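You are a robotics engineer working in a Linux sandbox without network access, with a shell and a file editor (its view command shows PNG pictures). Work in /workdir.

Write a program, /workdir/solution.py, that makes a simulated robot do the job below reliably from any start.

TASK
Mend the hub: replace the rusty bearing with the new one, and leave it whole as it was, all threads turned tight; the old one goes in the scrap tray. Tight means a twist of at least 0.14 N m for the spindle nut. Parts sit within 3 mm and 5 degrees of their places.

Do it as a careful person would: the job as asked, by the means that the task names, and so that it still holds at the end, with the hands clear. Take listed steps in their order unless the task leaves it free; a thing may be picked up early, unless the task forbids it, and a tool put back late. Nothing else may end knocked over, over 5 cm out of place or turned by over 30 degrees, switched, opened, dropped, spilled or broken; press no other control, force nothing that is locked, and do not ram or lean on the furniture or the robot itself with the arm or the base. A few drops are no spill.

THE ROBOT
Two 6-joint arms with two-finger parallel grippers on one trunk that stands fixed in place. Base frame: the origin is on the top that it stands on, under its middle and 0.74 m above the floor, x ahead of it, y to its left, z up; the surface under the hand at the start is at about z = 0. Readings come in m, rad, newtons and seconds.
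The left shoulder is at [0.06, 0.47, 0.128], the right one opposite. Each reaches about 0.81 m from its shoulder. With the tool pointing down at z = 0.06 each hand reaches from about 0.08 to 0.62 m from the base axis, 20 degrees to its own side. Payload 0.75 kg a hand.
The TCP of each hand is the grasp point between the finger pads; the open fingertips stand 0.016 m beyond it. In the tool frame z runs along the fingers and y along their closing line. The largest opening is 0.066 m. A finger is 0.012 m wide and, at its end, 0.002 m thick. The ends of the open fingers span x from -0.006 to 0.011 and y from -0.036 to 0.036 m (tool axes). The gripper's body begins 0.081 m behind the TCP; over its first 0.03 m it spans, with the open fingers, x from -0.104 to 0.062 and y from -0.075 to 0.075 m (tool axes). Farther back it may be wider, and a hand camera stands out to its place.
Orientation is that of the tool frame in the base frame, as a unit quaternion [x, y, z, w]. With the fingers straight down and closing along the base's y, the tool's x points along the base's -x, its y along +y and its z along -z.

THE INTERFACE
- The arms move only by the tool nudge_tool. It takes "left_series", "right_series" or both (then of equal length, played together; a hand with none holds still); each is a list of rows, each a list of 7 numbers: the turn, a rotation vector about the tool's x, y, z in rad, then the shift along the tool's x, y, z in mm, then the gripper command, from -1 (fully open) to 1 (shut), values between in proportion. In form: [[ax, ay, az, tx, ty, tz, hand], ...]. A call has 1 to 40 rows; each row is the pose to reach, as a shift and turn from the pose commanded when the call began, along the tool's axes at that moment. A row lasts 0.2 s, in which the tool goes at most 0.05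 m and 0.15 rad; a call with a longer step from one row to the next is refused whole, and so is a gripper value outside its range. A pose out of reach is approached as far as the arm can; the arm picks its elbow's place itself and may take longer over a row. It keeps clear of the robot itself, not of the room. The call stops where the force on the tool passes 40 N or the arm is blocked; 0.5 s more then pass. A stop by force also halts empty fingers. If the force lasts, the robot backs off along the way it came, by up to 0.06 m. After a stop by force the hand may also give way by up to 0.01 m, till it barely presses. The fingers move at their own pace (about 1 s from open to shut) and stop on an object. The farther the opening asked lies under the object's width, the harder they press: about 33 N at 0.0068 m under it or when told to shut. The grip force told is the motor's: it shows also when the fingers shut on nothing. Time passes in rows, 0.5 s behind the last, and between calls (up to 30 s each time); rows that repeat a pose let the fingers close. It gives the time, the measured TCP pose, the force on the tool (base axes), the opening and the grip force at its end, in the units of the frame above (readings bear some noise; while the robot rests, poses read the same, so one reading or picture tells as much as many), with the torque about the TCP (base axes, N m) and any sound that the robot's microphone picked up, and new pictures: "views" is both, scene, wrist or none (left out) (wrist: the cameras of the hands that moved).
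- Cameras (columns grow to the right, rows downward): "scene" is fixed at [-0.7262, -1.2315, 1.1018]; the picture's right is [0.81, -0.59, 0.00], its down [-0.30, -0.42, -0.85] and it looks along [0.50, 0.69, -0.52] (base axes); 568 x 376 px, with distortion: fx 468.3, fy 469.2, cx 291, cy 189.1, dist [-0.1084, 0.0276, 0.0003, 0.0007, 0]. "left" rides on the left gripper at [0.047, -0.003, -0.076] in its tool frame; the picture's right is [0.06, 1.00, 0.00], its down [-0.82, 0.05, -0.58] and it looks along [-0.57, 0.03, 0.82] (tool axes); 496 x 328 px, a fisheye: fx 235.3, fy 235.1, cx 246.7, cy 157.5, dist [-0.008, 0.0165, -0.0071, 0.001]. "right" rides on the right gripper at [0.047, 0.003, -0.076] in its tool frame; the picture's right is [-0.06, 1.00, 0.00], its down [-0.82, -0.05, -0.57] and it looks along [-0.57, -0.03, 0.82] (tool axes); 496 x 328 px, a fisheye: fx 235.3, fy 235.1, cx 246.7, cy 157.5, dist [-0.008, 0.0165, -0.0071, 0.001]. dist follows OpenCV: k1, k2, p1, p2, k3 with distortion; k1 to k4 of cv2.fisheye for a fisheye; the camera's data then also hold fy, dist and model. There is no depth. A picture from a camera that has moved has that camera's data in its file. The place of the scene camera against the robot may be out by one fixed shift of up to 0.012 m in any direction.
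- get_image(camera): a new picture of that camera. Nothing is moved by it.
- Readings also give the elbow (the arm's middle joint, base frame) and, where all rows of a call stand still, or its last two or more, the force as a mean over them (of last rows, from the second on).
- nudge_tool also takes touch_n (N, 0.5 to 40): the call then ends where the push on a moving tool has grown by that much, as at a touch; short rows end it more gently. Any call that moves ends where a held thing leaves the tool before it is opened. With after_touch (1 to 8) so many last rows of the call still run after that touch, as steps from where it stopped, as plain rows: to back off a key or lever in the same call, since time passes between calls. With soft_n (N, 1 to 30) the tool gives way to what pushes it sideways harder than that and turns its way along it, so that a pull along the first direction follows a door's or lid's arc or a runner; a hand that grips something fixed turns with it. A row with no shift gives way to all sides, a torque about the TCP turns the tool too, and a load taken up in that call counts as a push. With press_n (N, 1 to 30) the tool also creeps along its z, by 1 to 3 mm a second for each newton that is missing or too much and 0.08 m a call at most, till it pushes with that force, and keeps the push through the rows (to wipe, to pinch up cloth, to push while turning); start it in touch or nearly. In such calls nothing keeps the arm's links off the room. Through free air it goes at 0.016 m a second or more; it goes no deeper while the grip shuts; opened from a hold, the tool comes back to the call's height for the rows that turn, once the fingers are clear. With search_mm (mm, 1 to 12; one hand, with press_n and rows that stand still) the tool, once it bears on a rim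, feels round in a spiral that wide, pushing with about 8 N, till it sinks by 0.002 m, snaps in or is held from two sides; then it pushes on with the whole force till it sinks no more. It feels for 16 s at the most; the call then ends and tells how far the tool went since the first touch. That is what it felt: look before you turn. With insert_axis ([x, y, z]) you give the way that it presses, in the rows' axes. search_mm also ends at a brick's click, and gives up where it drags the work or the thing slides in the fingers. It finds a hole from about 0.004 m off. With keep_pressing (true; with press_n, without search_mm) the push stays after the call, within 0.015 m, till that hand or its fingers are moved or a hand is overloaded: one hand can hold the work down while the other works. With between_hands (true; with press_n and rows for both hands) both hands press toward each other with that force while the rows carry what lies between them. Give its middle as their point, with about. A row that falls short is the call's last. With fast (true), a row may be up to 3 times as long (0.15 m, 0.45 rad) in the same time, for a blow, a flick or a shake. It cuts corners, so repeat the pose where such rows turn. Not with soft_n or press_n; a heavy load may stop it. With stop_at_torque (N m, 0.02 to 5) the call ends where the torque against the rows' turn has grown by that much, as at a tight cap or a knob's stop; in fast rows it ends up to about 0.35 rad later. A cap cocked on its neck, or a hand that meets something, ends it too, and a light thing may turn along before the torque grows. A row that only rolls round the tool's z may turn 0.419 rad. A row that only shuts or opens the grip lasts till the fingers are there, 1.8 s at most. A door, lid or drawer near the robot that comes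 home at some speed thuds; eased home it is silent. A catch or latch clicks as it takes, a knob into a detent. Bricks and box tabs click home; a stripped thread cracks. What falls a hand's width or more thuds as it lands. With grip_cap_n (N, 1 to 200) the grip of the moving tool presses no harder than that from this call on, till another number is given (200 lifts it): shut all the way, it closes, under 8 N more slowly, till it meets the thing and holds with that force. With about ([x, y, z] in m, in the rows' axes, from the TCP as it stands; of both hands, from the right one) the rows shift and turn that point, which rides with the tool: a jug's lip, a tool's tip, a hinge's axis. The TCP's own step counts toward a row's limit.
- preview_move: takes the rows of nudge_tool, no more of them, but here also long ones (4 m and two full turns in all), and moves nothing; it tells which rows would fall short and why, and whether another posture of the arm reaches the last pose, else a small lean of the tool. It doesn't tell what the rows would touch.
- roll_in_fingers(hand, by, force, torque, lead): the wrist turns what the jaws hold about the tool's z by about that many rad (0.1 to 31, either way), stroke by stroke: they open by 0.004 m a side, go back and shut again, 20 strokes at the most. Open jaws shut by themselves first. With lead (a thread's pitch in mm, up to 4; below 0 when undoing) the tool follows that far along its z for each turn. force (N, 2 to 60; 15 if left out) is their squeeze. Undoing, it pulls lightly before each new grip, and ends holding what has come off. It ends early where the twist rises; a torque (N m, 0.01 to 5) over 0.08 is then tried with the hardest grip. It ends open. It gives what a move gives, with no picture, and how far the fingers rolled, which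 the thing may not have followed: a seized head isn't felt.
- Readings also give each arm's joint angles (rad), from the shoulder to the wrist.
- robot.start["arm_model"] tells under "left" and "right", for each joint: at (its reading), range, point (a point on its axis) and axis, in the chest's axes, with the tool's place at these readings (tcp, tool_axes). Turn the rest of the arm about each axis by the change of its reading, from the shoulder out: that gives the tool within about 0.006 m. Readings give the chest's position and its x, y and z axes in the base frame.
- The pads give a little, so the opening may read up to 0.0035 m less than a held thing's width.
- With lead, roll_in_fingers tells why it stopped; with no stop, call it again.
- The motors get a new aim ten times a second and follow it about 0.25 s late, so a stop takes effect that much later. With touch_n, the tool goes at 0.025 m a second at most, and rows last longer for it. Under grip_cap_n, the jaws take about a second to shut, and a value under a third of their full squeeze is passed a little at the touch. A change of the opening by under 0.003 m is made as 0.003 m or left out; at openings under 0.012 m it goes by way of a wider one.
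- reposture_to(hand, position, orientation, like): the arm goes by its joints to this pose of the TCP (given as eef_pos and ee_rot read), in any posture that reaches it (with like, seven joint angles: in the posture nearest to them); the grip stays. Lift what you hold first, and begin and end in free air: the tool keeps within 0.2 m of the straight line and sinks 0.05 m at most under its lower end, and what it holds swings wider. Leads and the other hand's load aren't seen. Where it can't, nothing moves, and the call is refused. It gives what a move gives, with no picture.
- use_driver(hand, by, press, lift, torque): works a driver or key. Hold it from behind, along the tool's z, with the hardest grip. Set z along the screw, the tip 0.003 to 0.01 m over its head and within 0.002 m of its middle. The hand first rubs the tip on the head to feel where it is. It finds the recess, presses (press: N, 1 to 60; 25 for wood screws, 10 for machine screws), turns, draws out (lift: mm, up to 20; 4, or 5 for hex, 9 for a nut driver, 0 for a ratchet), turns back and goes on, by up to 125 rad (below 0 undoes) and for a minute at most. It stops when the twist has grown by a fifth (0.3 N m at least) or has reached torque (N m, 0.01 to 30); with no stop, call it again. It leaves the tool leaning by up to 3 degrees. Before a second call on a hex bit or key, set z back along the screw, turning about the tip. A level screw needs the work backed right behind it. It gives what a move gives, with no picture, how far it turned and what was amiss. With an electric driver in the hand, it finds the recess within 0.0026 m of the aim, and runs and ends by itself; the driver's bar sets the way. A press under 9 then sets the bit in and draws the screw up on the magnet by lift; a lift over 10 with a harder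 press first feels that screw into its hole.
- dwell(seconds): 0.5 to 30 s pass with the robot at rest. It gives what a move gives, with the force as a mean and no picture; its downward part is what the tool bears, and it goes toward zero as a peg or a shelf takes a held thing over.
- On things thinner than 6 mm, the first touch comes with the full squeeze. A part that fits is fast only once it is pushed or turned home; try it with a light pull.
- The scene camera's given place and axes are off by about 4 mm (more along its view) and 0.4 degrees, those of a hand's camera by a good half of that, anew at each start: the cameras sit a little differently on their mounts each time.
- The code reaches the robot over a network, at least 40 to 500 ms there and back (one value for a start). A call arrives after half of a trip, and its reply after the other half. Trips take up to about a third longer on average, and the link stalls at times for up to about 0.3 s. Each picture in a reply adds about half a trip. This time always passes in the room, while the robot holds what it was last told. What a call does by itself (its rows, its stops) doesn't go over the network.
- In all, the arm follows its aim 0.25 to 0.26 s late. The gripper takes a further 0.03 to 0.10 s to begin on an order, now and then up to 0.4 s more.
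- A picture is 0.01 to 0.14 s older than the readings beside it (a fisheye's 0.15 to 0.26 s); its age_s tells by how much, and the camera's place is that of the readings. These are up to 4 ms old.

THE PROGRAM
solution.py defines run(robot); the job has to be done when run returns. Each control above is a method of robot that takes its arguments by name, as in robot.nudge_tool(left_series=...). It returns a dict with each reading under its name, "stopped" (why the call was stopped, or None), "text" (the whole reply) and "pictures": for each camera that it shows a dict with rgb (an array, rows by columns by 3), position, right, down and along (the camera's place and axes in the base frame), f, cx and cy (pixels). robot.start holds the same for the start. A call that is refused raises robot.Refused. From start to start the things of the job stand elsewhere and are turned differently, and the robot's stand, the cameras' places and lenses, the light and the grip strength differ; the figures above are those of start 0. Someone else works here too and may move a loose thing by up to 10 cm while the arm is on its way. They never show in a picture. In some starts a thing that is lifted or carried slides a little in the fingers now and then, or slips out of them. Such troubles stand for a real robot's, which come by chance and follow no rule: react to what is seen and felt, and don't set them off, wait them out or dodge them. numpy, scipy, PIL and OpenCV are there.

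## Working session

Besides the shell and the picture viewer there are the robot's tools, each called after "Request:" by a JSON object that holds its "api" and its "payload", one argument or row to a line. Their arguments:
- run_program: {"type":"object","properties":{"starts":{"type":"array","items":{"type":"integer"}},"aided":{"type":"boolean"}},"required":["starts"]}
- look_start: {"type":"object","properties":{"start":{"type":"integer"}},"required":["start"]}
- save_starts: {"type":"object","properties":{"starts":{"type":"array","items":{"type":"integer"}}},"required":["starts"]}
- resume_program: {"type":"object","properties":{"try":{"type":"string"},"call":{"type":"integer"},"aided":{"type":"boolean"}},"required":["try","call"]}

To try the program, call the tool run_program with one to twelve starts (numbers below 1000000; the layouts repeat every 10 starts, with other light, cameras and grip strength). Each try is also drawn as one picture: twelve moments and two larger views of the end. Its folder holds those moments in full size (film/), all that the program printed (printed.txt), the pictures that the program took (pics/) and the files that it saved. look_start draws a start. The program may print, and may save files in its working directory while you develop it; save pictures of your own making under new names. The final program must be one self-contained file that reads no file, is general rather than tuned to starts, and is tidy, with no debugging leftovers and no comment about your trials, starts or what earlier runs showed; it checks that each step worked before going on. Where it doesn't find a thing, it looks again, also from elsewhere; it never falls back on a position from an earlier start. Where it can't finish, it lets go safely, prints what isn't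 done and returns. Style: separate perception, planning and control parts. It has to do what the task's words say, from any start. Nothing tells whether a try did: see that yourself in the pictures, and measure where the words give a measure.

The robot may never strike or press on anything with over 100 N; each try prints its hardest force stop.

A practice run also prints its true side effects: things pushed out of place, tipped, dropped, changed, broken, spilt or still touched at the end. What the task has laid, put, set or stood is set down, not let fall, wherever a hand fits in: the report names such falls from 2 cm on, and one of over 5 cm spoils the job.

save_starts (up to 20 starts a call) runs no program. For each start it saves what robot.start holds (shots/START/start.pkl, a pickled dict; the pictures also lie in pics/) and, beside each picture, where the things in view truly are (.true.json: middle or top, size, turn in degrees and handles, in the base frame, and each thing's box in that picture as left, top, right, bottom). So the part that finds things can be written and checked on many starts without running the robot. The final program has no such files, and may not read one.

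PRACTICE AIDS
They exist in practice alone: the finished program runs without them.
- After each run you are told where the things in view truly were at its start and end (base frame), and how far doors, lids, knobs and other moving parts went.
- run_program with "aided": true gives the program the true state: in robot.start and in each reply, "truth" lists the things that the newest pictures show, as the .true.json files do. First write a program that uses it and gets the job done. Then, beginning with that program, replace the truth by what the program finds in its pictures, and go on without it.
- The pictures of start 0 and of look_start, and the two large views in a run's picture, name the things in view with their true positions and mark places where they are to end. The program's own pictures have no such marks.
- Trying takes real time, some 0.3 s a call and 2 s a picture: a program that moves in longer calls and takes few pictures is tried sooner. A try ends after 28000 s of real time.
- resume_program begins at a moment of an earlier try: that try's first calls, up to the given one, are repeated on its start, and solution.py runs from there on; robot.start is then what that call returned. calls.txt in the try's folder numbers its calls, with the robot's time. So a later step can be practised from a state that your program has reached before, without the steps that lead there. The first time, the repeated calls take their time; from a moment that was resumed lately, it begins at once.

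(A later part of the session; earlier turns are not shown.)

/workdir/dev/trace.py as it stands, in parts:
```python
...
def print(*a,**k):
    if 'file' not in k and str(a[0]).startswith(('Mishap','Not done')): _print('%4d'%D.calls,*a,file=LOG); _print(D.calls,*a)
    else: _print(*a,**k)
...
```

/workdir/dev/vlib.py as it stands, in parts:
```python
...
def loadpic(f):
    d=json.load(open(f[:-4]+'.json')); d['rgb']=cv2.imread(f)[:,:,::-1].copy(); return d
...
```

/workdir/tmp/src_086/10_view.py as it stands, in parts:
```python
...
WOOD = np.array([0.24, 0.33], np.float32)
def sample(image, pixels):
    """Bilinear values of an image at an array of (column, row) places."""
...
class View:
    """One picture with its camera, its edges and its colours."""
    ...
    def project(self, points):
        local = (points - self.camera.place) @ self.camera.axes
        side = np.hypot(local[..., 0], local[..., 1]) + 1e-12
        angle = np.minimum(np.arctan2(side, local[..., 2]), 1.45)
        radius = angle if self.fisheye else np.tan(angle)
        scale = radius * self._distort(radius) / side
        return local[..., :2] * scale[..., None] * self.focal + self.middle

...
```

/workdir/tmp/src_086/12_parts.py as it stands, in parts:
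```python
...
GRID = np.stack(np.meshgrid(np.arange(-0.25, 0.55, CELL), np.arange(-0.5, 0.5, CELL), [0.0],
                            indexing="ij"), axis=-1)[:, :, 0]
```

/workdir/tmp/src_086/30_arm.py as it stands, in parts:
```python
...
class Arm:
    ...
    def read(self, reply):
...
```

```bash
cd /workdir && cat dev/vlib.py && cat src/10_view.py
```

```text
import sys,json,glob,pickle,os
for f in sorted(glob.glob('/workdir/src/[012]*.py')): exec(open(f).read())
np.set_printoptions(precision=4, suppress=True, linewidth=200)
def loadpic(f):
    d=json.load(open(f[:-4]+'.json')); d['rgb']=cv2.imread(f)[:,:,::-1].copy(); return d
def draw(pic,view,items,S=3,gamma=0.7,box=None,txt=''):
    im=(255*(pic['rgb'][:,:,::-1]/255.)**gamma).astype(np.uint8).copy()
    im[view.usable<0.5]=im[view.usable<0.5]*0.7+np.array([50,0,0])
    im=cv2.resize(im,None,fx=S,fy=S,interpolation=cv2.INTER_CUBIC); allp=[]
    for shape,pose in items:
        _,px,n=outline_in(view,shape,pose); off,w=nearest_edges(view,px,n,2.); allp.append(px)
        for u,o,ww in zip(px,off,w):
            if np.abs(u).max()<3000: cv2.circle(im,tuple(int(round((v+.5)*S-.5)) for v in u),1,(0,255,0) if ww>0.3 and abs(o)<0.9 else (0,0,255),-1 if S>2 else 0)
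    if box is not None:
        c=(np.vstack(allp).min(0)+np.vstack(allp).max(0))/2; h,w_=pic['rgb'].shape[:2]
        x=int(np.clip(c[0]-box/2,0,w_-box)); y=int(np.clip(c[1]-box/2,0,h-box)); im=im[int(y*S):int(y*S)+int(box*S),int(x*S):int(x*S)+int(box*S)].copy()
    cv2.putText(im,txt,(3,14),0,0.45,(0,255,255),1)
    return im
def sheet(ims,cols,out='/workdir/tmp/m.png'):
    h=max(i.shape[0] for i in ims); w=max(i.shape[1] for i in ims)
    ims=[cv2.copyMakeBorder(i,0,h-i.shape[0],0,w-i.shape[1],0) for i in ims]
    while len(ims)%cols: ims.append(ims[0]*0)
    cv2.imwrite(out,np.vstack([np.hstack(ims[i:i+cols]) for i in range(0,len(ims),cols)]))
def shapefit(make,theta,obs,spread,iters=6,fixed=(),sig=0.003):
    """obs: list of [view,pose]; fits shared shape parameters and the poses."""
    from scipy.optimize import least_squares
    names=[k for k in theta if k not in fixed]; th0=dict(theta); priors=[p for v,p in obs]
    for it in range(iters):
        sh=make(**theta); data=[]
        for v,p in obs:
            seen=sh.visible((v.camera.place-p.place)@p.axes); _,px,n=outline_in(v,sh,p); off,w=nearest_edges(v,px,n,3. if it<2 else 2. if it<4 else 1.5)
            data.append((seen,px+off[:,None]*n,n,np.sqrt(w)))
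        def res(x):
            s=make(**{**theta,**{k:theta[k]+x[i]*1e-3 for i,k in enumerate(names)}}); out=[[(theta[k]+x[i]*1e-3-th0[k])/sig for i,k in enumerate(names)]]
            for j,((v,p),(seen,tg,n,w)) in enumerate(zip(obs,data)):
                d=x[len(names)+6*j:][:6]*[1e-3,1e-3,1e-3,1e-2,1e-2,1e-2]; q=Pose(p.place+d[:3],turn(d[3:])@p.axes)
                out+=[w*((v.project(q.apply(s.points[seen]))-tg)*n).sum(1), np.r_[q.place-priors[j].place,turn_vector(q.axes@priors[j].axes.T)]/spread*0.5]
            return np.concatenate(out)
        x=least_squares(res,np.zeros(len(names)+6*len(obs)),loss='soft_l1',f_scale=0.5,max_nfev=8,diff_step=None).x
        theta={**theta,**{k:theta[k]+x[i]*1e-3 for i,k in enumerate(names)}}
        for j,o in enumerate(obs):
            d=x[len(names)+6*j:][:6]*[1e-3,1e-3,1e-3,1e-2,1e-2,1e-2]; o[1]=Pose(o[1].place+d[:3],turn(d[3:])@o[1].axes)
    print({k:round(v,4) for k,v in theta.items()})
    return theta
_M={}
def toolpose(r,side): return Pose(np.array(r[side+'_eef_pos']),Rotation.from_quat(r[side+'_ee_rot']).as_matrix())
def mount0(side,start=0):
    if (side,start) not in _M:
        S=pickle.load(open(f'/workdir/shots/{start}/start.pkl','rb')); t=toolpose(S,side); c=View(S['pictures'][side]).camera
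        nom=Pose(t.axes.T@(c.place-t.place),t.axes.T@c.axes); _M[side,start]=(nom,calibrate_mount(S['pictures'][side],nom,0.066))
    return _M[side,start]
def oldlog(run):
    """views of the first dev harness (start 0)"""
    out=[]
    for tag,r in pickle.load(open(f'/workdir/runs/{run}/log.pkl','rb')):
        for side,pic in r['pictures'].items():
            if side=='scene' : continue
            nom,m=mount0(side); c=View(pic).camera; Rt=c.axes@nom.axes.T; t=Pose(c.place-Rt@nom.place,Rt)
            v=View(pic,Pose(t.apply(m.place),t.axes@m.axes)); w=r.get(side+'_gripper_width',0.066)
            for o in finger_outlines(w): v.hide(t.apply(o))
            v.tool=t; v.pic=pic; v.side=side; v.truth={x['name']:x for x in r.get('truth') or [] if 'centre' in x}; out.append(v)
            if len(r['pictures'])>1: break
    return out
def survey_views(run):
    out=[]
    for o in pickle.load(open(f'/workdir/runs/{run}/views.pkl','rb')):
        t=Pose(**o['pose']); v=View(o['pic'],t.carry(Pose(**o['mount'])))
        for ol in finger_outlines(o['w']): v.hide(t.apply(ol))
        v.tool=t; v.pic=o['pic']; v.side=o['side']; v.tag=o['tag']; v.truth={x['name']:x for x in o['truth'] or [] if 'centre' in x}; out.append(v)
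    return out
def logged(run):
    """fits.pkl entries with their views (picture files are numbered call + pictures so far)"""
    files=sorted((f for f in glob.glob(run+'/pics/*.png') if not os.path.basename(f).startswith('000')),key=lambda f:int(os.path.basename(f).split('_')[0]))
    nums=[int(os.path.basename(f).split('_')[0]) for f in files]
    calls=[int(l.split()[0]) for l in open(run+'/calls.txt') if 'get_image' in l][-len(files):]
    at=dict(zip(calls,files))
    for e in pickle.load(open(run+'/fits.pkl','rb')):
        if e['pic'] not in at: continue
        pic=loadpic(at[e['pic']]); v=View(pic,Pose(**e['camera'])); v.usable=np.unpackbits(e['usable'])[:v.usable.size].reshape(v.usable.shape).astype(np.float32); v.pic=pic
        yield e,v

def twice(run):
    """fit_twice entries with their two views"""
    files=sorted((f for f in glob.glob(run+'/pics/*.png') if not os.path.basename(f).startswith('000')),key=lambda f:int(os.path.basename(f).split('_')[0]))
    at=dict(enumerate(f for f in files if 'scene' not in f)); parts={p.name:p for p in (CAP,NUT,WASHER,OUTER,HUB,SPACER,RUSTY,FRESH)}
    for e in pickle.load(open(run+'/fits.pkl','rb')):
        if e['name']!='fit_twice' or 'usables' not in e or max(e['pics']) not in at: continue
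        vs=[]
        for c,cam,u in zip(e['pics'],e['cameras'],e['usables']):
            pic=loadpic(at[c]); v=View(pic,Pose(**cam)); v.usable=np.unpackbits(u)[:v.usable.size].reshape(v.usable.shape).astype(np.float32); v.pic=pic; vs.append(v)
        yield e,vs,parts[e['part']],[Pose(**g) for g in e['guesses']]


# -------------------------------------------------------------- perception

WOOD = np.array([0.24, 0.33], np.float32)


def sample(image, pixels):
    """Bilinear values of an image at an array of (column, row) places."""
    flat = np.asarray(pixels, np.float32).reshape(-1, 2)
    rows = np.resize(flat, (-(-len(flat) // 1024), 1024, 2))
    values = cv2.remap(image, rows, None, cv2.INTER_LINEAR)
    values = values.reshape(rows.shape[0] * 1024, -1)[:len(flat)]
    return values.reshape(np.shape(pixels)[:-1] + image.shape[2:])


def camera_of(picture):
    axes = np.array([picture["right"], picture["down"], picture["along"]], float).T
    return Pose(np.array(picture["position"], float), Rotation.from_matrix(axes).as_matrix())


class View:
    """One picture with its camera, its edges and its colours."""

    def __init__(self, picture, camera=None):
        self.camera = camera or camera_of(picture)
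        self.focal = np.array([picture["f"], picture.get("fy", picture["f"])])
        self.middle = np.array([picture["cx"], picture["cy"]])
        self.lens = np.array(picture["dist"], float)
        self.fisheye = picture["model"] == "fisheye"
        rgb = cv2.GaussianBlur(np.asarray(picture["rgb"], np.float32), (0, 0), 0.8)
        self.bright = rgb.mean(axis=2)
        logs = np.log(cv2.GaussianBlur(rgb, (0, 0), 0.8) + 6)
        self.chroma = logs[..., :2] - logs[..., 1:]
        lit = (rgb.max(axis=2) > 6).astype(np.uint8)
        self.usable = cv2.erode(lit, np.ones((5, 5))).astype(np.float32)
        self.usable[[0, 1, -2, -1]] = self.usable[:, [0, 1, -2, -1]] = 0
        self._find_edges(rgb)

    @cached_property
    def tint(self):
        """Each pixel's colour against that of the wooden bench top in this picture."""
        woody = (np.abs(self.chroma - WOOD) < [0.14, 0.16]).all(axis=2) & (self.usable > 0)
        return self.chroma - (np.median(self.chroma[woody], axis=0) if woody.sum() > 500 else WOOD)

    def _find_edges(self, rgb):
        dx, dy = (cv2.Scharr(rgb, -1, *order) / 32 for order in ((1, 0), (0, 1)))
        xx, xy, yy = ((a * b).mean(axis=2) for a, b in ((dx, dx), (dx, dy), (dy, dy)))
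        self.tensor = np.dstack([xx + yy, xx - yy, 2 * xy])
        grain = np.percentile(np.sqrt(xx + yy)[self.usable > 0], 30)
        self.faint = 1.5 * grain + 0.012 * cv2.GaussianBlur(self.bright, (0, 0), 3) + 0.3
        self.edges = self.tensor[..., 1:] / (xx + yy + self.faint ** 2)[..., None]

    def _distort(self, radius):
        k = self.lens if self.fisheye else [*self.lens[:2], 0, 0]
        square = radius * radius
        return 1 + square * (k[0] + square * (k[1] + square * (k[2] + square * k[3])))

    def project(self, points):
        local = (points - self.camera.place) @ self.camera.axes
        side = np.hypot(local[..., 0], local[..., 1]) + 1e-12
        angle = np.minimum(np.arctan2(side, local[..., 2]), 1.45)
        radius = angle if self.fisheye else np.tan(angle)
        scale = radius * self._distort(radius) / side
        return local[..., :2] * scale[..., None] * self.focal + self.middle

    def rays(self, pixels):
        offset = (np.asarray(pixels, float) - self.middle) / self.focal
        seen = np.linalg.norm(offset, axis=-1, keepdims=True) + 1e-12
        radius = seen
        for _ in range(8):
            radius = seen / self._distort(radius)
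        angle = radius if self.fisheye else np.arctan(radius)
        local = np.concatenate([offset / seen * np.sin(angle), np.cos(angle)], axis=-1)
        return local @ self.camera.axes.T

    def on_level(self, pixels, z):
        rays = self.rays(pixels)
        reach = (z - self.camera.place[2]) / np.minimum(rays[..., 2:], -1e-3)
        return self.camera.place + rays * reach

    def hide(self, outline):
        """Leave out the part of the picture that a closed outline in space covers."""
        steps = np.linspace(0, 1, 8, endpoint=False)[:, None, None]
        dense = outline + steps * (np.roll(outline, -1, axis=0) - outline)
        pixels = np.round(self.project(dense.transpose(1, 0, 2).reshape(-1, 3))).astype(np.int32)
        cv2.fillPoly(self.usable, [pixels], 0)
        cv2.polylines(self.usable, [pixels], True, 0, 4)

    def hide_edges(self, shape, pose):
        """Leave out the edges of a known thing, so that they are not taken for those of another."""
        points, tangents = shape.seen_from((self.camera.place - pose.place) @ pose.axes)
        ends = self.project(pose.apply(points[:, None] + [[-0.0014], [0.0014]] * tangents[:, None]))
        cv2.polylines(self.usable, np.round(8 * ends).astype(np.int32), False, 0, 2, shift=3)

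    def hide_post(self, place, radius, height):
        ends = np.array([at_height(place, 0.0), at_height(place, height)])
        width = 2 * radius * self.focal[0] / norm(ends[1] - self.camera.place)
        cv2.line(self.usable, *np.round(self.project(ends)).astype(int).tolist(), 0, int(width) + 2)


@dataclass
class Shape:
    """The edges of a thing as points with tangents, its round walls, and the tubes that hide them.

    Round its z, a wall is (radius, z) at both ends, and a tube (inner, outer, foot, top).
    """
    points: np.ndarray
    tangents: np.ndarray
    tubes: tuple = ()
    walls: tuple = ()
    period: float = 0.0

    @staticmethod
    def of(*outlines, tubes=(), walls=(), period=0.0):
        return Shape(*(np.vstack(part) for part in zip(*outlines)), tuple(tubes), tuple(walls), period)

    def seen_from(self, eye):
        """The edge points that an eye sees, and their tangents; thinned out where they crowd together."""
        outlines = [(self.points, self.tangents)] + [edge for wall in self.walls for edge in silhouette(wall, eye)]
        points, tangents = (np.vstack(part) for part in zip(*outlines))
        rays = (eye - points) / np.linalg.norm(eye - points, axis=1, keepdims=True)
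        rise = np.where(np.abs(rays[:, 2]) < 1e-6, 1e-6, rays[:, 2])
        nearest = -(points * rays)[:, :2].sum(axis=1) / ((rays * rays)[:, :2].sum(axis=1) + 1e-12)
        seen = np.ones(len(points), bool)
        for inner, outer, foot, top in self.tubes:
            low, high = np.sort([(foot + 0.0002 - points[:, 2]) / rise, (top - 0.0002 - points[:, 2]) / rise], axis=0)
            low = np.maximum(low, 0.0006)
            radii = [np.linalg.norm((points + rays * t[:, None])[:, :2], axis=1)
                     for t in (np.clip(nearest, low, high), low, high)]
            seen &= ~((high > low) & (radii[0] < outer) & (np.maximum(*radii[1:]) > inner))
        _, kept = np.unique(np.round(rays[seen] * norm(eye) / 0.0012) @ [1, 1e3, 1e6], return_index=True)
        return points[seen][kept], tangents[seen][kept]


def circle(radius, z, middle=(0.0, 0.0), count=None):
    count = count or int(np.clip(2400 * radius, 14, 110))
    angle = np.linspace(0, 2 * np.pi, count, endpoint=False)
    x, y = np.cos(angle), np.sin(angle)
    return (np.column_stack([middle[0] + radius * x, middle[1] + radius * y, np.full(count, z)]),
            np.column_stack([-y, x, np.zeros(count)]))


def line(start, end, count):
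    start, end = np.array(start, float), np.array(end, float)
    steps = (np.arange(count)[:, None] + 0.5) / count
    return start + steps * (end - start), np.tile((end - start) / norm(end - start), (count, 1))


def polygon(sides, radius, z, count, phase=0.0):
    corners = [radius * heading(phase + 2 * np.pi * k / sides) + z * UP for k in range(sides + 1)]
    return [line(a, b, count) for a, b in zip(corners, corners[1:])]


def silhouette(wall, eye):
    """The two lines along which an eye sees a round wall end."""
    (wide, foot), (narrow, top) = wall
    radius, distance = wide + (narrow - wide) * (eye[2] - foot) / (top - foot), norm(eye[:2])
    if abs(radius) >= distance:
        return []
    sides = [heading(bearing_of(eye) + way * np.arccos(radius / distance)) for way in (-1, 1)]
    count = int(np.ceil(500 * (top - foot) * distance / norm(eye)))
    return [line(wide * side + foot * UP, narrow * side + top * UP, count) for side in sides]


def outline_in(view, shape, pose):
    """The visible edge points of a shape: in space, in the picture, and their normals there."""
    points, tangents = shape.seen_from((view.camera.place - pose.place) @ pose.axes)
    points = pose.apply(points)
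    pixels = view.project(points)
    along = view.project(points + 1e-4 * tangents @ pose.axes.T) - pixels
    along /= np.linalg.norm(along, axis=1, keepdims=True) + 1e-12
    return points, pixels, np.column_stack([-along[:, 1], along[:, 0]])


def doubled(normals):
    return np.column_stack([normals[:, 0] ** 2 - normals[:, 1] ** 2, 2 * normals[:, 0] * normals[:, 1]])


def match_shifts(view, shape, pose, shifts):
    """How well the shape lies on the picture's edges after each of the shifts."""
    points, _, normals = outline_in(view, shape, pose)
    pixels = view.project(points + shifts[:, None])
    usable = sample(view.usable, pixels)
    agreement = (sample(view.edges, pixels) * doubled(normals)).sum(axis=2)
    return (agreement * usable).sum(axis=1) / (0.7 * usable.sum(axis=1) + 0.3 * len(points) + 1e-9)


def nearest_edges(view, pixels, normals, reach):
    """For each point, the offset of the best edge along its normal, and that edge's weight."""
    offsets = np.arange(-reach - 0.5, reach + 0.75, 0.5)
    tensor = sample(view.tensor, pixels[:, None] + offsets[:, None] * normals[:, None])
    agreement = (tensor[..., 1:] * doubled(normals)[:, None]).sum(axis=2)
    strength = np.sqrt(np.maximum(agreement, 0))
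    before, here, after = strength[:, :-2], strength[:, 1:-1], strength[:, 2:]
    clear = (here ** 2 / (tensor[:, 1:-1, 0] + sample(view.faint, pixels)[:, None] ** 2 + 1e-9))
    merit = clear * (here >= before) * (here > after)
    best = np.argmax(merit * here ** 0.3 * np.exp(-0.7 * (offsets[1:-1] / reach) ** 2), axis=1)
    pick = np.arange(len(pixels)), best
    bend = np.minimum(before[pick] - 2 * here[pick] + after[pick], -1e-6)
    offset = offsets[1:-1][best] + np.clip(0.25 * (before[pick] - after[pick]) / bend, -0.3, 0.3)
    return offset, merit[pick] * (sample(view.usable, pixels) > 0.99)


def refine(view, shape, pose, spread, prior=None):
    """Pull a pose onto the nearest edges; spread is the doubt in its shift and turn."""
    prior = prior or pose
    stiffness = 1 / np.maximum(spread, 1e-7) ** 2
    for reach in (3.0, 2.5, 2.0, 1.5, 1.5, 1.5):
        points, pixels, normals = outline_in(view, shape, pose)
        offset, weight = nearest_edges(view, pixels, normals, reach)
        slopes = np.column_stack([((view.project(points + 1e-5 * axis) - pixels) * normals).sum(axis=1)
                                  for axis in np.eye(3)]) / 1e-5
        jacobian = np.hstack([slopes, np.cross(points - pose.place, slopes)])
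        drift = np.r_[pose.place - prior.place, turn_vector(pose.axes @ prior.axes.T)]
        step = np.zeros(6)
        for _ in range(3):
            trust = 0.5 * weight / (1 + ((offset - jacobian @ step) / (0.35 * reach)) ** 2) ** 2
            step = np.linalg.solve((jacobian.T * trust) @ jacobian + np.diag(stiffness),
                                   jacobian.T @ (trust * offset) - stiffness * drift)
        pose = Pose(pose.place + step[:3], turn(step[3:]) @ pose.axes)
    _, pixels, normals = outline_in(view, shape, pose)
    offset, weight = nearest_edges(view, pixels, normals, 2.0)
    usable = sample(view.usable, pixels) > 0.99
    support = (weight * np.exp(-0.5 * (offset / 0.8) ** 2)).sum()
    return replace(pose, score=float(support / (0.8 * usable.sum() + 0.2 * len(usable) + 1e-9)))


def search(view, shape, guess, radius, depth, count=4):
    """The best rough poses within radius of a guess and within depth of its height."""
    sight = guess.apply(shape.points.mean(axis=0)) - view.camera.place
    pitch = max(1.6 * norm(sight) / view.focal[0], radius / 32)
    across = np.arange(-np.ceil(radius / pitch), np.ceil(radius / pitch) + 1) * pitch
    grid = np.stack(np.meshgrid(across, across, [0.0]), axis=-1).reshape(len(across), -1, 3)
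    size = np.linalg.norm(shape.points[:, :2], axis=1).max()
    rise = min(pitch * abs(sight[2]) / size, 0.006)
    found = []
    for z in np.arange(-np.floor(depth / rise), np.floor(depth / rise) + 1) * rise:
        shifts = grid + sight * z / sight[2]
        scores = match_shifts(view, shape, guess, shifts.reshape(-1, 3)).reshape(grid.shape[:2])
        peaks = scores >= cv2.dilate(scores, np.ones((5, 5)))
        found += zip(scores[peaks], shifts[peaks])
    found.sort(key=lambda entry: -entry[0])
    return [Pose(guess.place + shift, guess.axes, score) for score, shift in found[:count]]


def best_spin(view, shape, pose, spin):
    """The pose turned about its own axis by up to spin, so that the shape matches best."""
    poses = [replace(pose, axes=pose.axes @ turn(angle * UP)) for angle in np.arange(-spin, spin, 0.025)]
    return max(poses, key=lambda spun: match_shifts(view, shape, spun, np.zeros((1, 3)))[0])
```

```bash
cd /workdir && python3 -c "
from PIL import Image
ims=[Image.open(f'runs/086_start80/pics/{n}.png') for n in ('012_left','015_left','020_right','023_right')]
w,h=ims[0].size
m=Image.new('RGB',(2*w,2*h))
for i,im in enumerate(ims): m.paste(im,((i%2)*w,(i//2)*h))
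m.save('tmp/m.png')"
```

```text
(no output)
```

View /workdir/tmp/m.png

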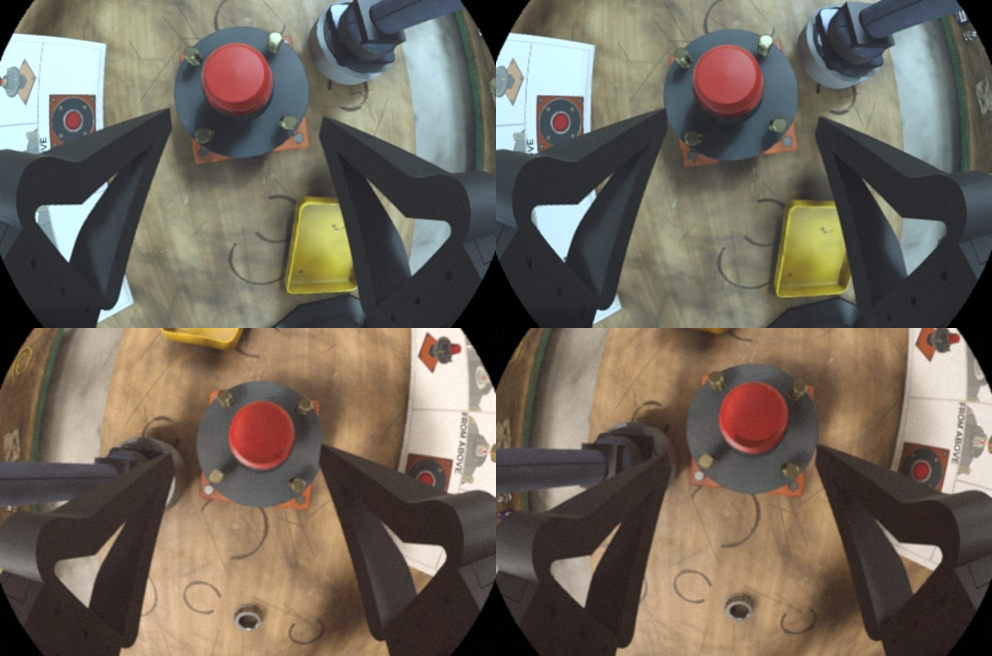

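```bash
cd /workdir && cat > tmp/t1.py <<'E'
exec(open('dev/vlib.py').read())
for n in ('012_left','028_left','031_left','033_right','036_right'):
    p=loadpic(f'runs/086_start80/pics/{n}.png'); v=View(p)
    woody=(np.abs(v.chroma-WOOD)<[.14,.16]).all(2)&(v.usable>0)
    px=v.project(GRID); us=sample(v.usable,px)>.99
    ch=sample(v.chroma,px)
    print(n,woody.sum(),np.median(v.chroma[woody],0),np.median(ch[us],0), 'tray',sample(v.chroma,v.project(np.array([[.054,.26,.02]]))), sample(v.tint,v.project(np.array([[.054,.26,.02]]))))
E
python3 tmp/t1.py; python3 -c "
from PIL import Image
ims=[Image.open(f'runs/086_start80/pics/{n}.png') for n in ('028_left','031_left','033_right','036_right')]
w,h=ims[0].size
m=Image.new('RGB',(2*w,2*h))
for i,im in enumerate(ims): m.paste(im,((i%2)*w,(i//2)*h))
m.save('tmp/m.png')"; cat src/00_head.py | sed -n 1,108p
```

```text
012_left 664 [0.2969 0.2183] [-0.0238 -0.0181] tray [[0.0228 0.784 ]] [[-0.2741  0.5657]]
028_left 602 [0.2879 0.1965] [-0.0276 -0.0069] tray [[0.0386 0.886 ]] [[-0.2493  0.6895]]
031_left 517 [0.3375 0.2009] [-0.0225 -0.0053] tray [[0.0187 0.7947]] [[-0.3189  0.5938]]
033_right 61061 [0.2096 0.2789] [0.1846 0.1079] tray [[0. 0.]] [[0. 0.]]
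036_right 77924 [0.2012 0.2847] [0.1945 0.2631] tray [[0. 0.]] [[0. 0.]]
"""Replace the rusty inner bearing of a trailer hub with two arms.

The file has four parts: geometry, perception, planning and control; the job
at the end strings them together. Lengths are in metres, angles in radians.
"""
from contextlib import suppress
from dataclasses import dataclass, field, replace
from functools import cached_property, partial
from itertools import chain, product

import cv2
import numpy as np
from scipy.spatial.transform import Rotation

UP = np.array([0.0, 0.0, 1.0])


# ---------------------------------------------------------------- geometry

def turn(vector):
    """The matrix of a rotation vector."""
    return cv2.Rodrigues(np.array(vector, float))[0]


def turn_vector(matrix):
    """The rotation vector of a matrix."""
    return Rotation.from_matrix(matrix).as_rotvec()


def turn_between(a, b):
    """The shortest rotation that takes unit vector a to unit vector b."""
    axis = np.cross(a, b)
    return turn(axis * np.arctan2(norm(axis), a @ b) / max(norm(axis), 1e-12))


def norm(vector):
    return float(np.linalg.norm(vector))


def unit(vector):
    return vector / norm(vector)


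def wrap(angle, period=2 * np.pi):
    return (angle + period / 2) % period - period / 2


def heading(angle):
    return np.array([np.cos(angle), np.sin(angle), 0.0])


def bearing_of(vector):
    return float(np.arctan2(vector[1], vector[0]))


def apart(a, b):
    """The distance of two places, seen from above."""
    return norm((a - b)[:2])


def at_height(point, z):
    return np.array([point[0], point[1], z])


def hand_axes(yaw, lean=0.0):
    """Fingers down with the camera behind the heading yaw, leaning camera-up by lean."""
    return turn(yaw * UP) @ turn([0.0, np.pi + lean, 0.0])


def hand_yaw(axes):
    return bearing_of(axes[:, 1]) - np.pi / 2


@dataclass
class Pose:
    """Where a thing is: the middle of its foot, its axes, and how well it was seen."""
    place: np.ndarray
    axes: np.ndarray = field(default_factory=lambda: np.eye(3))
    score: float = 0.0

    def apply(self, points):
        return np.asarray(points) @ self.axes.T + self.place

    def along(self, height):
        return self.place + height * self.axes[:, 2]

    def shifted(self, shift):
        return replace(self, place=self.place + shift)

    def carry(self, local):
        """The pose of a thing that is given in this frame."""
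        return Pose(self.apply(local.place), self.axes @ local.axes, local.score)

    def local(self, other):
        """The pose of a thing in this frame."""
        return Pose((other.place - self.place) @ self.axes, self.axes.T @ other.axes, other.score)

    @property
    def yaw(self):
        return bearing_of(self.axes[:, 0])

    @property
    def tilt(self):
        return float(np.arccos(np.clip(self.axes[2, 2], -1, 1)))


def best_of(poses):
    return max(poses, key=lambda pose: pose.score, default=Pose(np.zeros(3)))
```

View /workdir/tmp/m.png

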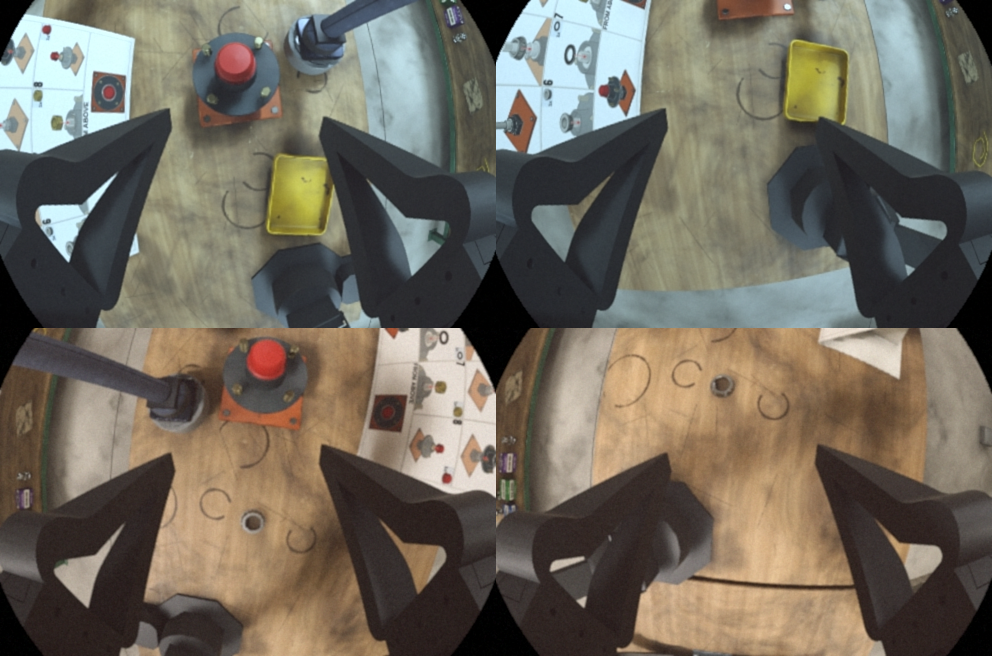

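```bash
cd /workdir && cat src/11_hand.py && sed -n 1,110p src/40_hand.py && grep -n "GRID\b" src/12_parts.py | head; grep -n "chroma\|\.tint" src/*.py | cut -c1-170
```

```text
FULL_OPENING = 0.066
WRIST_BEHIND = 0.2
FINGER_REACH = 0.016
FINGER_MIDDLE = 0.0025


def fingertip_shape(opening):
    """The outline of both fingertips in the tool frame."""
    lines = []
    for side in (-1, 1):
        y = side * opening / 2
        lines += [line([0.0076, y, 0.016], [-0.0015, y, 0.016], 8),
                  line([-0.0015, y, 0.014], [-0.0107, y + side * 0.0027, -0.009], 12),
                  line([0.0089, y + side * 0.001, 0.016], [0.0133, y + side * 0.0142, -0.009], 16)]
    return Shape.of(*lines)


def finger_outlines(opening):
    """Closed outlines in the tool frame that cover the fingers in a hand's picture."""
    outline = np.array([[0.008, 0.0, 0.016], [0.017, 0.025, -0.029], [0.024, 0.06, -0.035],
                        [0.0, 0.12, -0.07], [-0.06, 0.008, -0.085], [-0.0107, 0.0027, -0.009],
                        [-0.0015, 0.0, 0.016]]) + [0.0, opening / 2, 0.0]
    return outline, outline * [1, -1, 1]


def calibrate_mount(picture, mount, opening):
    """The camera's true place on the hand, from where it sees the fingertips."""
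    view, shape = View(picture, mount), fingertip_shape(opening)
    origin, spread = Pose(np.zeros(3)), np.r_[[0.003] * 3, [0.0] * 3]
    best = best_of(refine(view, shape, rough, spread, origin) for rough in search(view, shape, origin, 0.008, 0.007))
    return Pose(mount.place - best.place, mount.axes, best.score)


class Hand(Arm):
    """An arm at work on the bench, and the small part in its fingers."""

    def __init__(self, robot, side, bench):
        super().__init__(robot, side)
        self.bench = bench
        self.partner = self.load = None
        self.failed = []

    def over_spindle(self, tips):
        return grasp_over(self.bench.axis, tips, self.chain.facing(self.bench.axis))

    def travel(self, goal, within=0.0008):
        """Up, across above all that stands on the spindle, and down to a goal."""
        start = self.pose
        if apart(goal.place, start.place) > 0.04 or norm(turn_vector(goal.axes @ start.axes.T)) > 0.3:
            if norm(self.partner.pose.place - out_of_the_way(self.partner).place) > 0.03:
                stand_by(self.partner)
            hang = max(FINGER_REACH, start.place[2] - self.load_height() if self.load else 0.0)
            start, end = (Pose(at_height(pose.place, max(pose.place[2], self.bench.top() + hang + 0.018)), pose.axes)
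                          for pose in (start, goal))
            for pose in (start, self.bench.planner().detour(self, start, end), end):
                self.move(pose)
                self.check_hold()
        self.settle(goal, within)
        self.check_hold()

    def look_for(self, part):
        view = self.look()
        if part in (WASHER, OUTER, SPACER) and apart(self.pose.place, self.bench.axis) < 0.06:
            hide_stack(view, self.bench.axis, self.bench.lookalikes(part))
        return view

    def holds(self):
        return self.load is not None and self.opening > max(self.load.part.width - 0.006, SPINDLE_WIDTH + 0.002)

    def check_hold(self):
        if self.load and not self.holds():
            raise Trouble(f"the {self.load.part.name} slipped from the fingers")

    def load_height(self):
        return self.load.part.span(self.pose.carry(self.load.pose))[0]

    def grip(self, part, pose):
        self.jaws(0.0)
        if not -0.003 < self.opening - part.width < max(0.005, 2 * part.radius - part.width + 0.002):
            self.bench.miss(part)
            raise Trouble(f"the fingers do not find the {part.name}")
        held = self.pose.local(steadied(pose))
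        self.load, self.heard = Load(part, held.shifted(part.middle(held) * [0, -1, 0])), ""

    def gauge(self):
        """Look how the part lies in the fingers, in which it may have slid or tipped."""
        self.check_hold()
        seen = fit_held(self.look(), self.load.part, self.pose.carry(self.load.pose), self.pose)
        if seen.score > SEEN:
            self.load.pose = self.pose.local(seen)

    def reach_seat(self, part):
        """Bring the open fingers round a part that sits in its place on the spindle; deeper if that has failed."""
        if part is WASHER:
            self.set_jaws(2 * part.radius + 0.003)
            self.travel(self.over_spindle(HUB.seat + HUB.height + 0.006))
            self.lower(part.seat + FINGER_REACH - 0.008, 0.003)
            if self.pose.place[2] - FINGER_REACH > part.seat + part.height + 0.001:
                self.feel_down()
            self.ease()
        else:
            self.set_jaws(FULL_OPENING)
            self.travel(self.over_spindle(part.seat + part.height + 0.006))
            self.settle(self.over_spindle(part.seat + part.grip - 0.0015 * min(len(self.failed), 2)), step=0.01)
        self.failed.append(self.aim.axes)
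        return self.bench.seat(part)

    def reach_for(self, part):
        """Bring the open fingers round a loose part, looking at it twice on the way."""
        pose, opening = self.bench.places[part], min(2 * part.radius + 0.018, FULL_OPENING)
        yaw, lean = self.bench.planner(without=[part]).grasp(self, part, pose, opening, self.failed)
        self.failed.append(hand_axes(yaw, lean))
        self.set_jaws(FULL_OPENING)
        for above, radius in ((0.045, 0.025 if self.bench.on_bench(part) else 0.008), (0.01, 0.005)):
            rise = 2 * part.extent(pose.tilt) - part.grip + above
            self.travel(grasp_round(part, pose, yaw, lean).shifted(rise * UP), 0.002)
            pose = fit_part(self.look_for(part), part, steadied(pose), radius, 0.003 + 0.4 * radius)
            if pose.score < SEEN:
                self.bench.miss(part)
                raise Trouble(f"the {part.name} is not where it was")
            yaw = squared(part, pose, yaw)
            self.set_jaws(opening)
        goal = grasp_round(part, steadied(pose), yaw, lean)
        if part is not WASHER or pose.tilt > ASKEW:
            self.settle(self.bench.clear_of_rim(goal), step=0.01)
            return pose
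        self.settle(goal.shifted(0.008 * UP), step=0.01)
        if self.lower(goal.place[2] - 0.012, 0.003):
            self.ease()
            return Pose(at_height(pose.place, self.pose.place[2] - FINGER_REACH))
        self.settle(goal, step=0.01)
        return pose

    def take(self, part):
        """Grip a part where it is, and draw it up and off."""
        if part is NUT and self.bench.threaded(NUT):
            unscrew(self)
        else:
            self.grip(part, self.reach_seat(part) if self.bench.seated(part) else self.reach_for(part))
        self.draw_up()
        self.failed, self.bench.misses = [], []
117:GRID = np.stack(np.meshgrid(np.arange(-0.25, 0.55, CELL), np.arange(-0.5, 0.5, CELL), [0.0],
src/10_view.py:34:        self.chroma = logs[..., :2] - logs[..., 1:]
src/10_view.py:43:        woody = (np.abs(self.chroma - WOOD) < [0.14, 0.16]).all(axis=2) & (self.usable > 0)
src/10_view.py:44:        return self.chroma - (np.median(self.chroma[woody], axis=0) if woody.sum() > 500 else WOOD)
src/13_find.py:103:    red = (view.chroma[..., 0] > 0.55) & (view.chroma[..., 1] < 0.4 * view.chroma[..., 0]) & (view.usable > 0)
src/13_find.py:111:    colours = sample(view.tint, pixels)[sample(view.usable, pixels) > 0.99]
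src/13_find.py:121:    odd = np.maximum(np.linalg.norm(view.tint, axis=2) / 0.2, np.abs(np.log((view.bright + 5) / (shade + 5.0))) / 0.5)
src/13_find.py:147:    return sample(np.dstack([view.chroma, 0.5 * np.log(view.bright + 6)]), pixels), sample(view.usable, pixels) > 0.99
src/13_find.py:168:        usable, colour = sample(view.usable, pixels) > 0.99, sample(view.tint, pixels)
src/13_find.py:183:        usable, colour = sample(view.usable, pixels) > 0.99, sample(view.tint, pixels)
```

```bash
cd /workdir && cat src/12_parts.py; ls shots | tr '\n' ' '; ls runs | sed 's/.*start//' | sort -n | uniq | tr '\n' ' '; df -h . | tail -1
```

```text
@dataclass(frozen=True, eq=False)
class Part:
    """A part of the hub: its edges, the range of its tint against the wood, its size, the height of its seat, how
    wide it is in the jaws, how far above its foot the fingertips end, and the tilts at which it can lie."""
    name: str
    shape: Shape
    colour: tuple
    radius: float
    height: float
    seat: float
    width: float
    grip: float
    rests: tuple = (0.0,)

    def middle(self, pose):
        return pose.along(self.height / 2)

    def extent(self, tilt):
        """How far it reaches above and below its middle at a tilt."""
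        return (self.height * abs(np.cos(tilt)) + self.width * np.sin(tilt)) / 2

    def span(self, pose):
        """The heights of its lowest and its highest point."""
        return self.middle(pose)[2] + self.extent(pose.tilt) * np.array([-1, 1])

    def merit(self, pose):
        """How well it was seen, less something for a tilt at which it cannot rest: a ring's tilt is ambiguous."""
        return pose.score - 0.2 * min(0.4, *(abs(pose.tilt - rest) for rest in self.rests))

    def lying(self, pose):
        """How it comes to rest when it is let go in a pose."""
        tilt = min(self.rests, key=lambda rest: abs(rest - pose.tilt))
        under = self.middle(pose) - self.extent(pose.tilt) * UP
        if not tilt:
            return Pose(under, turn(pose.yaw * UP))
        return min(self.poses(under, tilt), key=lambda rest: norm(rest.axes[:, 2] - pose.axes[:, 2]))

    def poses(self, place, tilt):
        """The ways it may lie on a place at a tilt."""
        headings = np.arange(0, 2 * np.pi, 0.22 / max(np.sin(tilt), 0.01))
        turns = [turn(yaw * UP) @ turn([0.0, tilt, 0.0]) for yaw in headings]
        return [Pose(place + self.extent(tilt) * UP - self.height / 2 * axes[:, 2], axes) for axes in turns]


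SPINDLE_TOP = 0.124
SPINDLE_WIDTH = 0.0175
SPINDLE_TUBES = ((0.0, 0.008, 0.0, 0.120),)
PLATE_HALF = 0.0692
ROUND_FIXTURE = 0.125
STUD_CIRCLE = 0.051
STUD_TOP = 0.0583
FLANGE_TOP = 0.032


def plate_outlines():
    bolts = [circle(0.0057, 0.0129, (0.0572 * x, 0.0572 * y)) for x in (-1, 1) for y in (-1, 1)]
    return polygon(4, PLATE_HALF * np.sqrt(2), 0.0067, 30, np.pi / 4) + bolts


def stud_outlines():
    return [circle(0.0051, STUD_TOP, STUD_CIRCLE * heading(k * np.pi / 2)[:2]) for k in range(4)]


def ring(outer, bore, height):
    return circle(outer, height, count=46), circle(bore, height, count=30)


def with_tubes(shape, tubes, seat=0.0):
    """A shape at its seat among other things, whose tubes hide some of it."""
    lowered = tuple((inner, outer, foot - seat, top - seat) for inner, outer, foot, top in tubes)
    return replace(shape, tubes=shape.tubes + lowered)


BEARING_SHAPE = Shape.of(*ring(0.0188, 0.014, 0.016), circle(0.0229, 0.001),
                         tubes=[(0.014, 0.0185, 0.0, 0.016)])
HUB_TUBES = [(0.0226, 0.026, FLANGE_TOP, 0.072)]
HUB_RINGS = circle(0.063, FLANGE_TOP), circle(0.030, FLANGE_TOP), *ring(0.0265, 0.0226, 0.072)

CAP_RINGS = circle(0.0255, 0.008), circle(0.0223, 0.0103), circle(0.0178, 0.035)
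CAP_SHAPE = Shape.of(*CAP_RINGS, circle(0.0222, 0.0), walls=[((0.0223, 0.0103), (0.0212, 0.03))],
                     tubes=[(0.0, 0.0215, 0.005, 0.028), (0.0, 0.016, 0.005, 0.0349), (0.0, 0.0252, 0.005, 0.008)])
NUT_CORNERS = [line(corner + 0.003 * UP, corner + 0.013 * UP, 3)
               for corner in (0.0162 * heading(k * np.pi / 3) for k in range(6))]
NUT_SHAPE = Shape.of(*polygon(6, 0.0162, 0.0163, 7), *polygon(6, 0.0159, 0.0012, 5), *NUT_CORNERS,
                     circle(0.0096, 0.016, count=28), tubes=[(0.0096, 0.0133, 0.0, 0.016)], period=np.pi / 3)
WASHER_SHAPE = Shape.of(*ring(0.0165, 0.0092, 0.003))
SPACER_SHAPE = Shape.of(*ring(0.0125, 0.0099, 0.029), circle(0.0124, 0.0, count=36),
                        tubes=[(0.0099, 0.0122, 0.0, 0.029)], walls=[((0.0125, 0.0), (0.0125, 0.029))])
HUB_SHAPE = Shape.of(*HUB_RINGS, *stud_outlines(), tubes=HUB_TUBES, period=np.pi / 2)

RED, BRASS, RUST = ((0.5, -0.22), (2.0, -0.1)), ((-0.1, 0.1), (0.05, 0.32)), ((0.13, -0.16), (0.26, 0.03))
STEEL, BLUED = ((-0.2, -0.27), (0.0, -0.11)), ((-0.4, -0.55), (0.05, -0.18))
CAP = Part("cap", CAP_SHAPE, RED, 0.0255, 0.035, 0.107, 0.0435, 0.011, (0.0, 1.73, np.pi))
NUT = Part("nut", NUT_SHAPE, BRASS, 0.0162, 0.016, 0.110, 0.0276, 0.0055, (0.0, np.pi / 2))
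WASHER = Part("washer", WASHER_SHAPE, BLUED, 0.0165, 0.003, 0.106, 0.0305, 0.0, (0.0, np.pi / 2))
OUTER = Part("outer bearing", Shape.of(*ring(0.0191, 0.0105, 0.016)), STEEL, 0.0191, 0.016, 0.090, 0.0365, 0.0105)
HUB = Part("hub", HUB_SHAPE, None, 0.063, 0.072, 0.040, 0.011, 0.046)
SPACER = Part("spacer", SPACER_SHAPE, BLUED, 0.0125, 0.029, 0.061, 0.0234, 0.012, (0.0, np.pi / 2))
RUSTY = Part("rusty bearing", BEARING_SHAPE, RUST, 0.0229, 0.016, 0.045, 0.0434, 0.002)
FRESH = Part("new bearing", BEARING_SHAPE, STEEL, 0.0229, 0.016, 0.045, 0.0434, 0.0025)

FIXTURE_TUBES = [(0.0, 0.022, 0.0, 0.045), *SPINDLE_TUBES]
SPINDLE_TIP = Shape.of(circle(0.008, SPINDLE_TOP, count=24))
BARE_PLATE = Shape.of(*plate_outlines(), tubes=FIXTURE_TUBES, period=np.pi / 2)
FIXTURE = Shape.of(*plate_outlines(), (SPINDLE_TIP.points, SPINDLE_TIP.tangents),
                   tubes=FIXTURE_TUBES, period=np.pi / 2)

TRAY_SIZE = np.array([0.14, 0.11])
TRAY_HEIGHT = 0.028
TRAY_FLOOR = 0.004

SEEN = 0.36
SURE = 0.48
CELL = 0.005
GRID = np.stack(np.meshgrid(np.arange(-0.25, 0.55, CELL), np.arange(-0.5, 0.5, CELL), [0.0],
                            indexing="ij"), axis=-1)[:, :, 0]
0 1 2 23 24 25 26 27 28 29 3 30 31 32 33 34 35 36 37 38 39 4 40 41 42 5 6 7 8 9 0 1 2 3 4 5 6 7 8 9 10 11 12 13 14 15 16 17 18 19 20 21 22 23 24 25 26 27 28 29 30 31 32 33 34 35 36 37 38 39 40 41 42 43 44 45 46 47 48 51 52 53 54 55 56 57 58 59 60 61 62 63 64 65 66 67 68 69 70 71 72 73 74 75 76 77 78 79 80 81 82 /dev/vda        252G  7.3G   74G   9% /
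```

```bash
cd /workdir && cat > tmp/t2.py <<'E'
exec(open('dev/vlib.py').read())
import re
seen={}
for d in sorted(glob.glob('runs/*_start*'))+sorted(glob.glob('shots/*')):
    n=int(re.findall(r'(\d+)$',d)[0])
    if n not in seen and os.path.exists(d+'/pics/000_left.png') and ('shots' in d or os.path.exists(d+'/state_00.pkl')): seen[n]=d
rows=[]
for n,d in sorted(seen.items()):
    for side in ('left','right'):
        p=loadpic(f'{d}/pics/000_{side}.png'); v=View(p)
        px=v.project(GRID); 
        F=np.zeros(v.usable.shape,bool); F[230:290,30:100]=1; F[230:290,400:460]=1; F&=v.usable>0
        fing=np.median(v.chroma[F],0); fb=np.median(v.bright[F])
        u=v.usable.copy(); 
        m=(v.usable>0)&(v.bright>fb*1.3)
        rel=v.chroma-fing
        w=m&(rel[...,1]>0.12)&(rel[...,1]<0.55)&(rel[...,0]>0.0)&(rel[...,0]<0.5)
        wood=np.median(v.chroma[w],0)
        rows.append([n,side=='left',*fing,fb,*wood,np.median(v.bright[w]),w.sum()])
R=np.array(rows,float); np.save('tmp/cast.npy',R)
print(len(R))
for name,c in (('fing',R[:,2:4]),('wood',R[:,5:7]),('rel',R[:,5:7]-R[:,2:4]),('bright',R[:,[4,7]]),('n',R[:,8:])):
    print(name,np.percentile(c,[0,1,5,25,50,75,95,99,100],axis=0).T)
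print(R[np.argsort(R[:,5])[:6]]); print(R[np.argsort(R[:,6])[:6]]); print(R[np.argsort(-R[:,5])[:3]]); print(R[np.argsort(-R[:,6])[:3]])
E
python3 tmp/t2.py
```

```text
160
fing [[-0.0672  0.1111  0.1447  0.1924  0.2194  0.237   0.2695  0.296   0.2982]
 [-0.0698  0.0094  0.031   0.0489  0.0621  0.0761  0.0996  0.1111  0.112 ]]
wood [[-0.0076  0.1456  0.1793  0.2163  0.2378  0.2553  0.2907  0.307   0.3189]
 [ 0.1565  0.2339  0.2532  0.2927  0.3096  0.3341  0.3648  0.3863  0.3913]]
rel [[0.0044 0.005  0.0063 0.0112 0.0174 0.0276 0.0519 0.0682 0.0866]
 [0.1694 0.2054 0.2144 0.233  0.2483 0.2641 0.2787 0.2851 0.2868]]
bright [[ 29.21    29.8418  32.1889  36.0573  38.8752  41.7362  46.7251  50.5161  54.95  ]
 [ 53.7359  57.4163  66.4104  94.8009 108.4266 119.2712 138.1274 150.533  160.4677]]
n [[ 1267.    1834.99  3218.45 11219.25 25757.   34757.75 45592.8  51272.23 57351.  ]]
[[   80.         1.        -0.0672    -0.0698    50.8396    -0.0076     0.1565   160.4677 50697.    ]
 [   20.         1.         0.1138     0.034     48.7903     0.1412     0.2712   157.1952 42527.    ]
 [    5.         1.         0.1152     0.0342    41.6154     0.1487     0.2465   132.0154 37390.    ]
 [   29.         0.         0.1351     0.0327    38.7862     0.1581     0.2762   110.0714 33275.    ]
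 [   56.         0.         0.131      0.0731    39.2153     0.1656     0.284    109.2352 37699.    ]
 [   56.         1.         0.11       0.0417    54.95       0.1729     0.2533   145.9034 45579.    ]]
[[   80.         1.        -0.0672    -0.0698    50.8396    -0.0076     0.1565   160.4677 50697.    ]
 [   32.         1.         0.2525     0.0614    40.2238     0.2583     0.2308    61.1578  1980.    ]
 [   32.         0.         0.2302     0.0355    29.21       0.2371     0.2362    53.7359  1681.    ]
 [    5.         1.         0.1152     0.0342    41.6154     0.1487     0.2465   132.0154 37390.    ]
 [   54.         1.         0.1695    -0.0083    35.4201     0.1869     0.2468    99.1079 17196.    ]
 [   63.         1.         0.168      0.034     40.566      0.1731     0.2497    68.367   2383.    ]]
[[   17.         1.         0.2982     0.0953    36.2271     0.3189     0.3638   101.9296 10067.    ]
 [   78.         0.         0.2977     0.0875    36.4341     0.3174     0.3294    78.3226  1267.    ]
 [   33.         0.         0.2949     0.1069    36.2739     0.2998     0.3374    72.2346  3872.    ]]
[[   41.         1.         0.2673     0.112     41.937      0.2934     0.3913   120.5281 26817.    ]
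 [    7.         1.         0.2626     0.1108    36.8772     0.2874     0.3895   106.9638 38858.    ]
 [   45.         0.         0.2902     0.109     36.8673     0.2971     0.3841    90.7036  5252.    ]]
```

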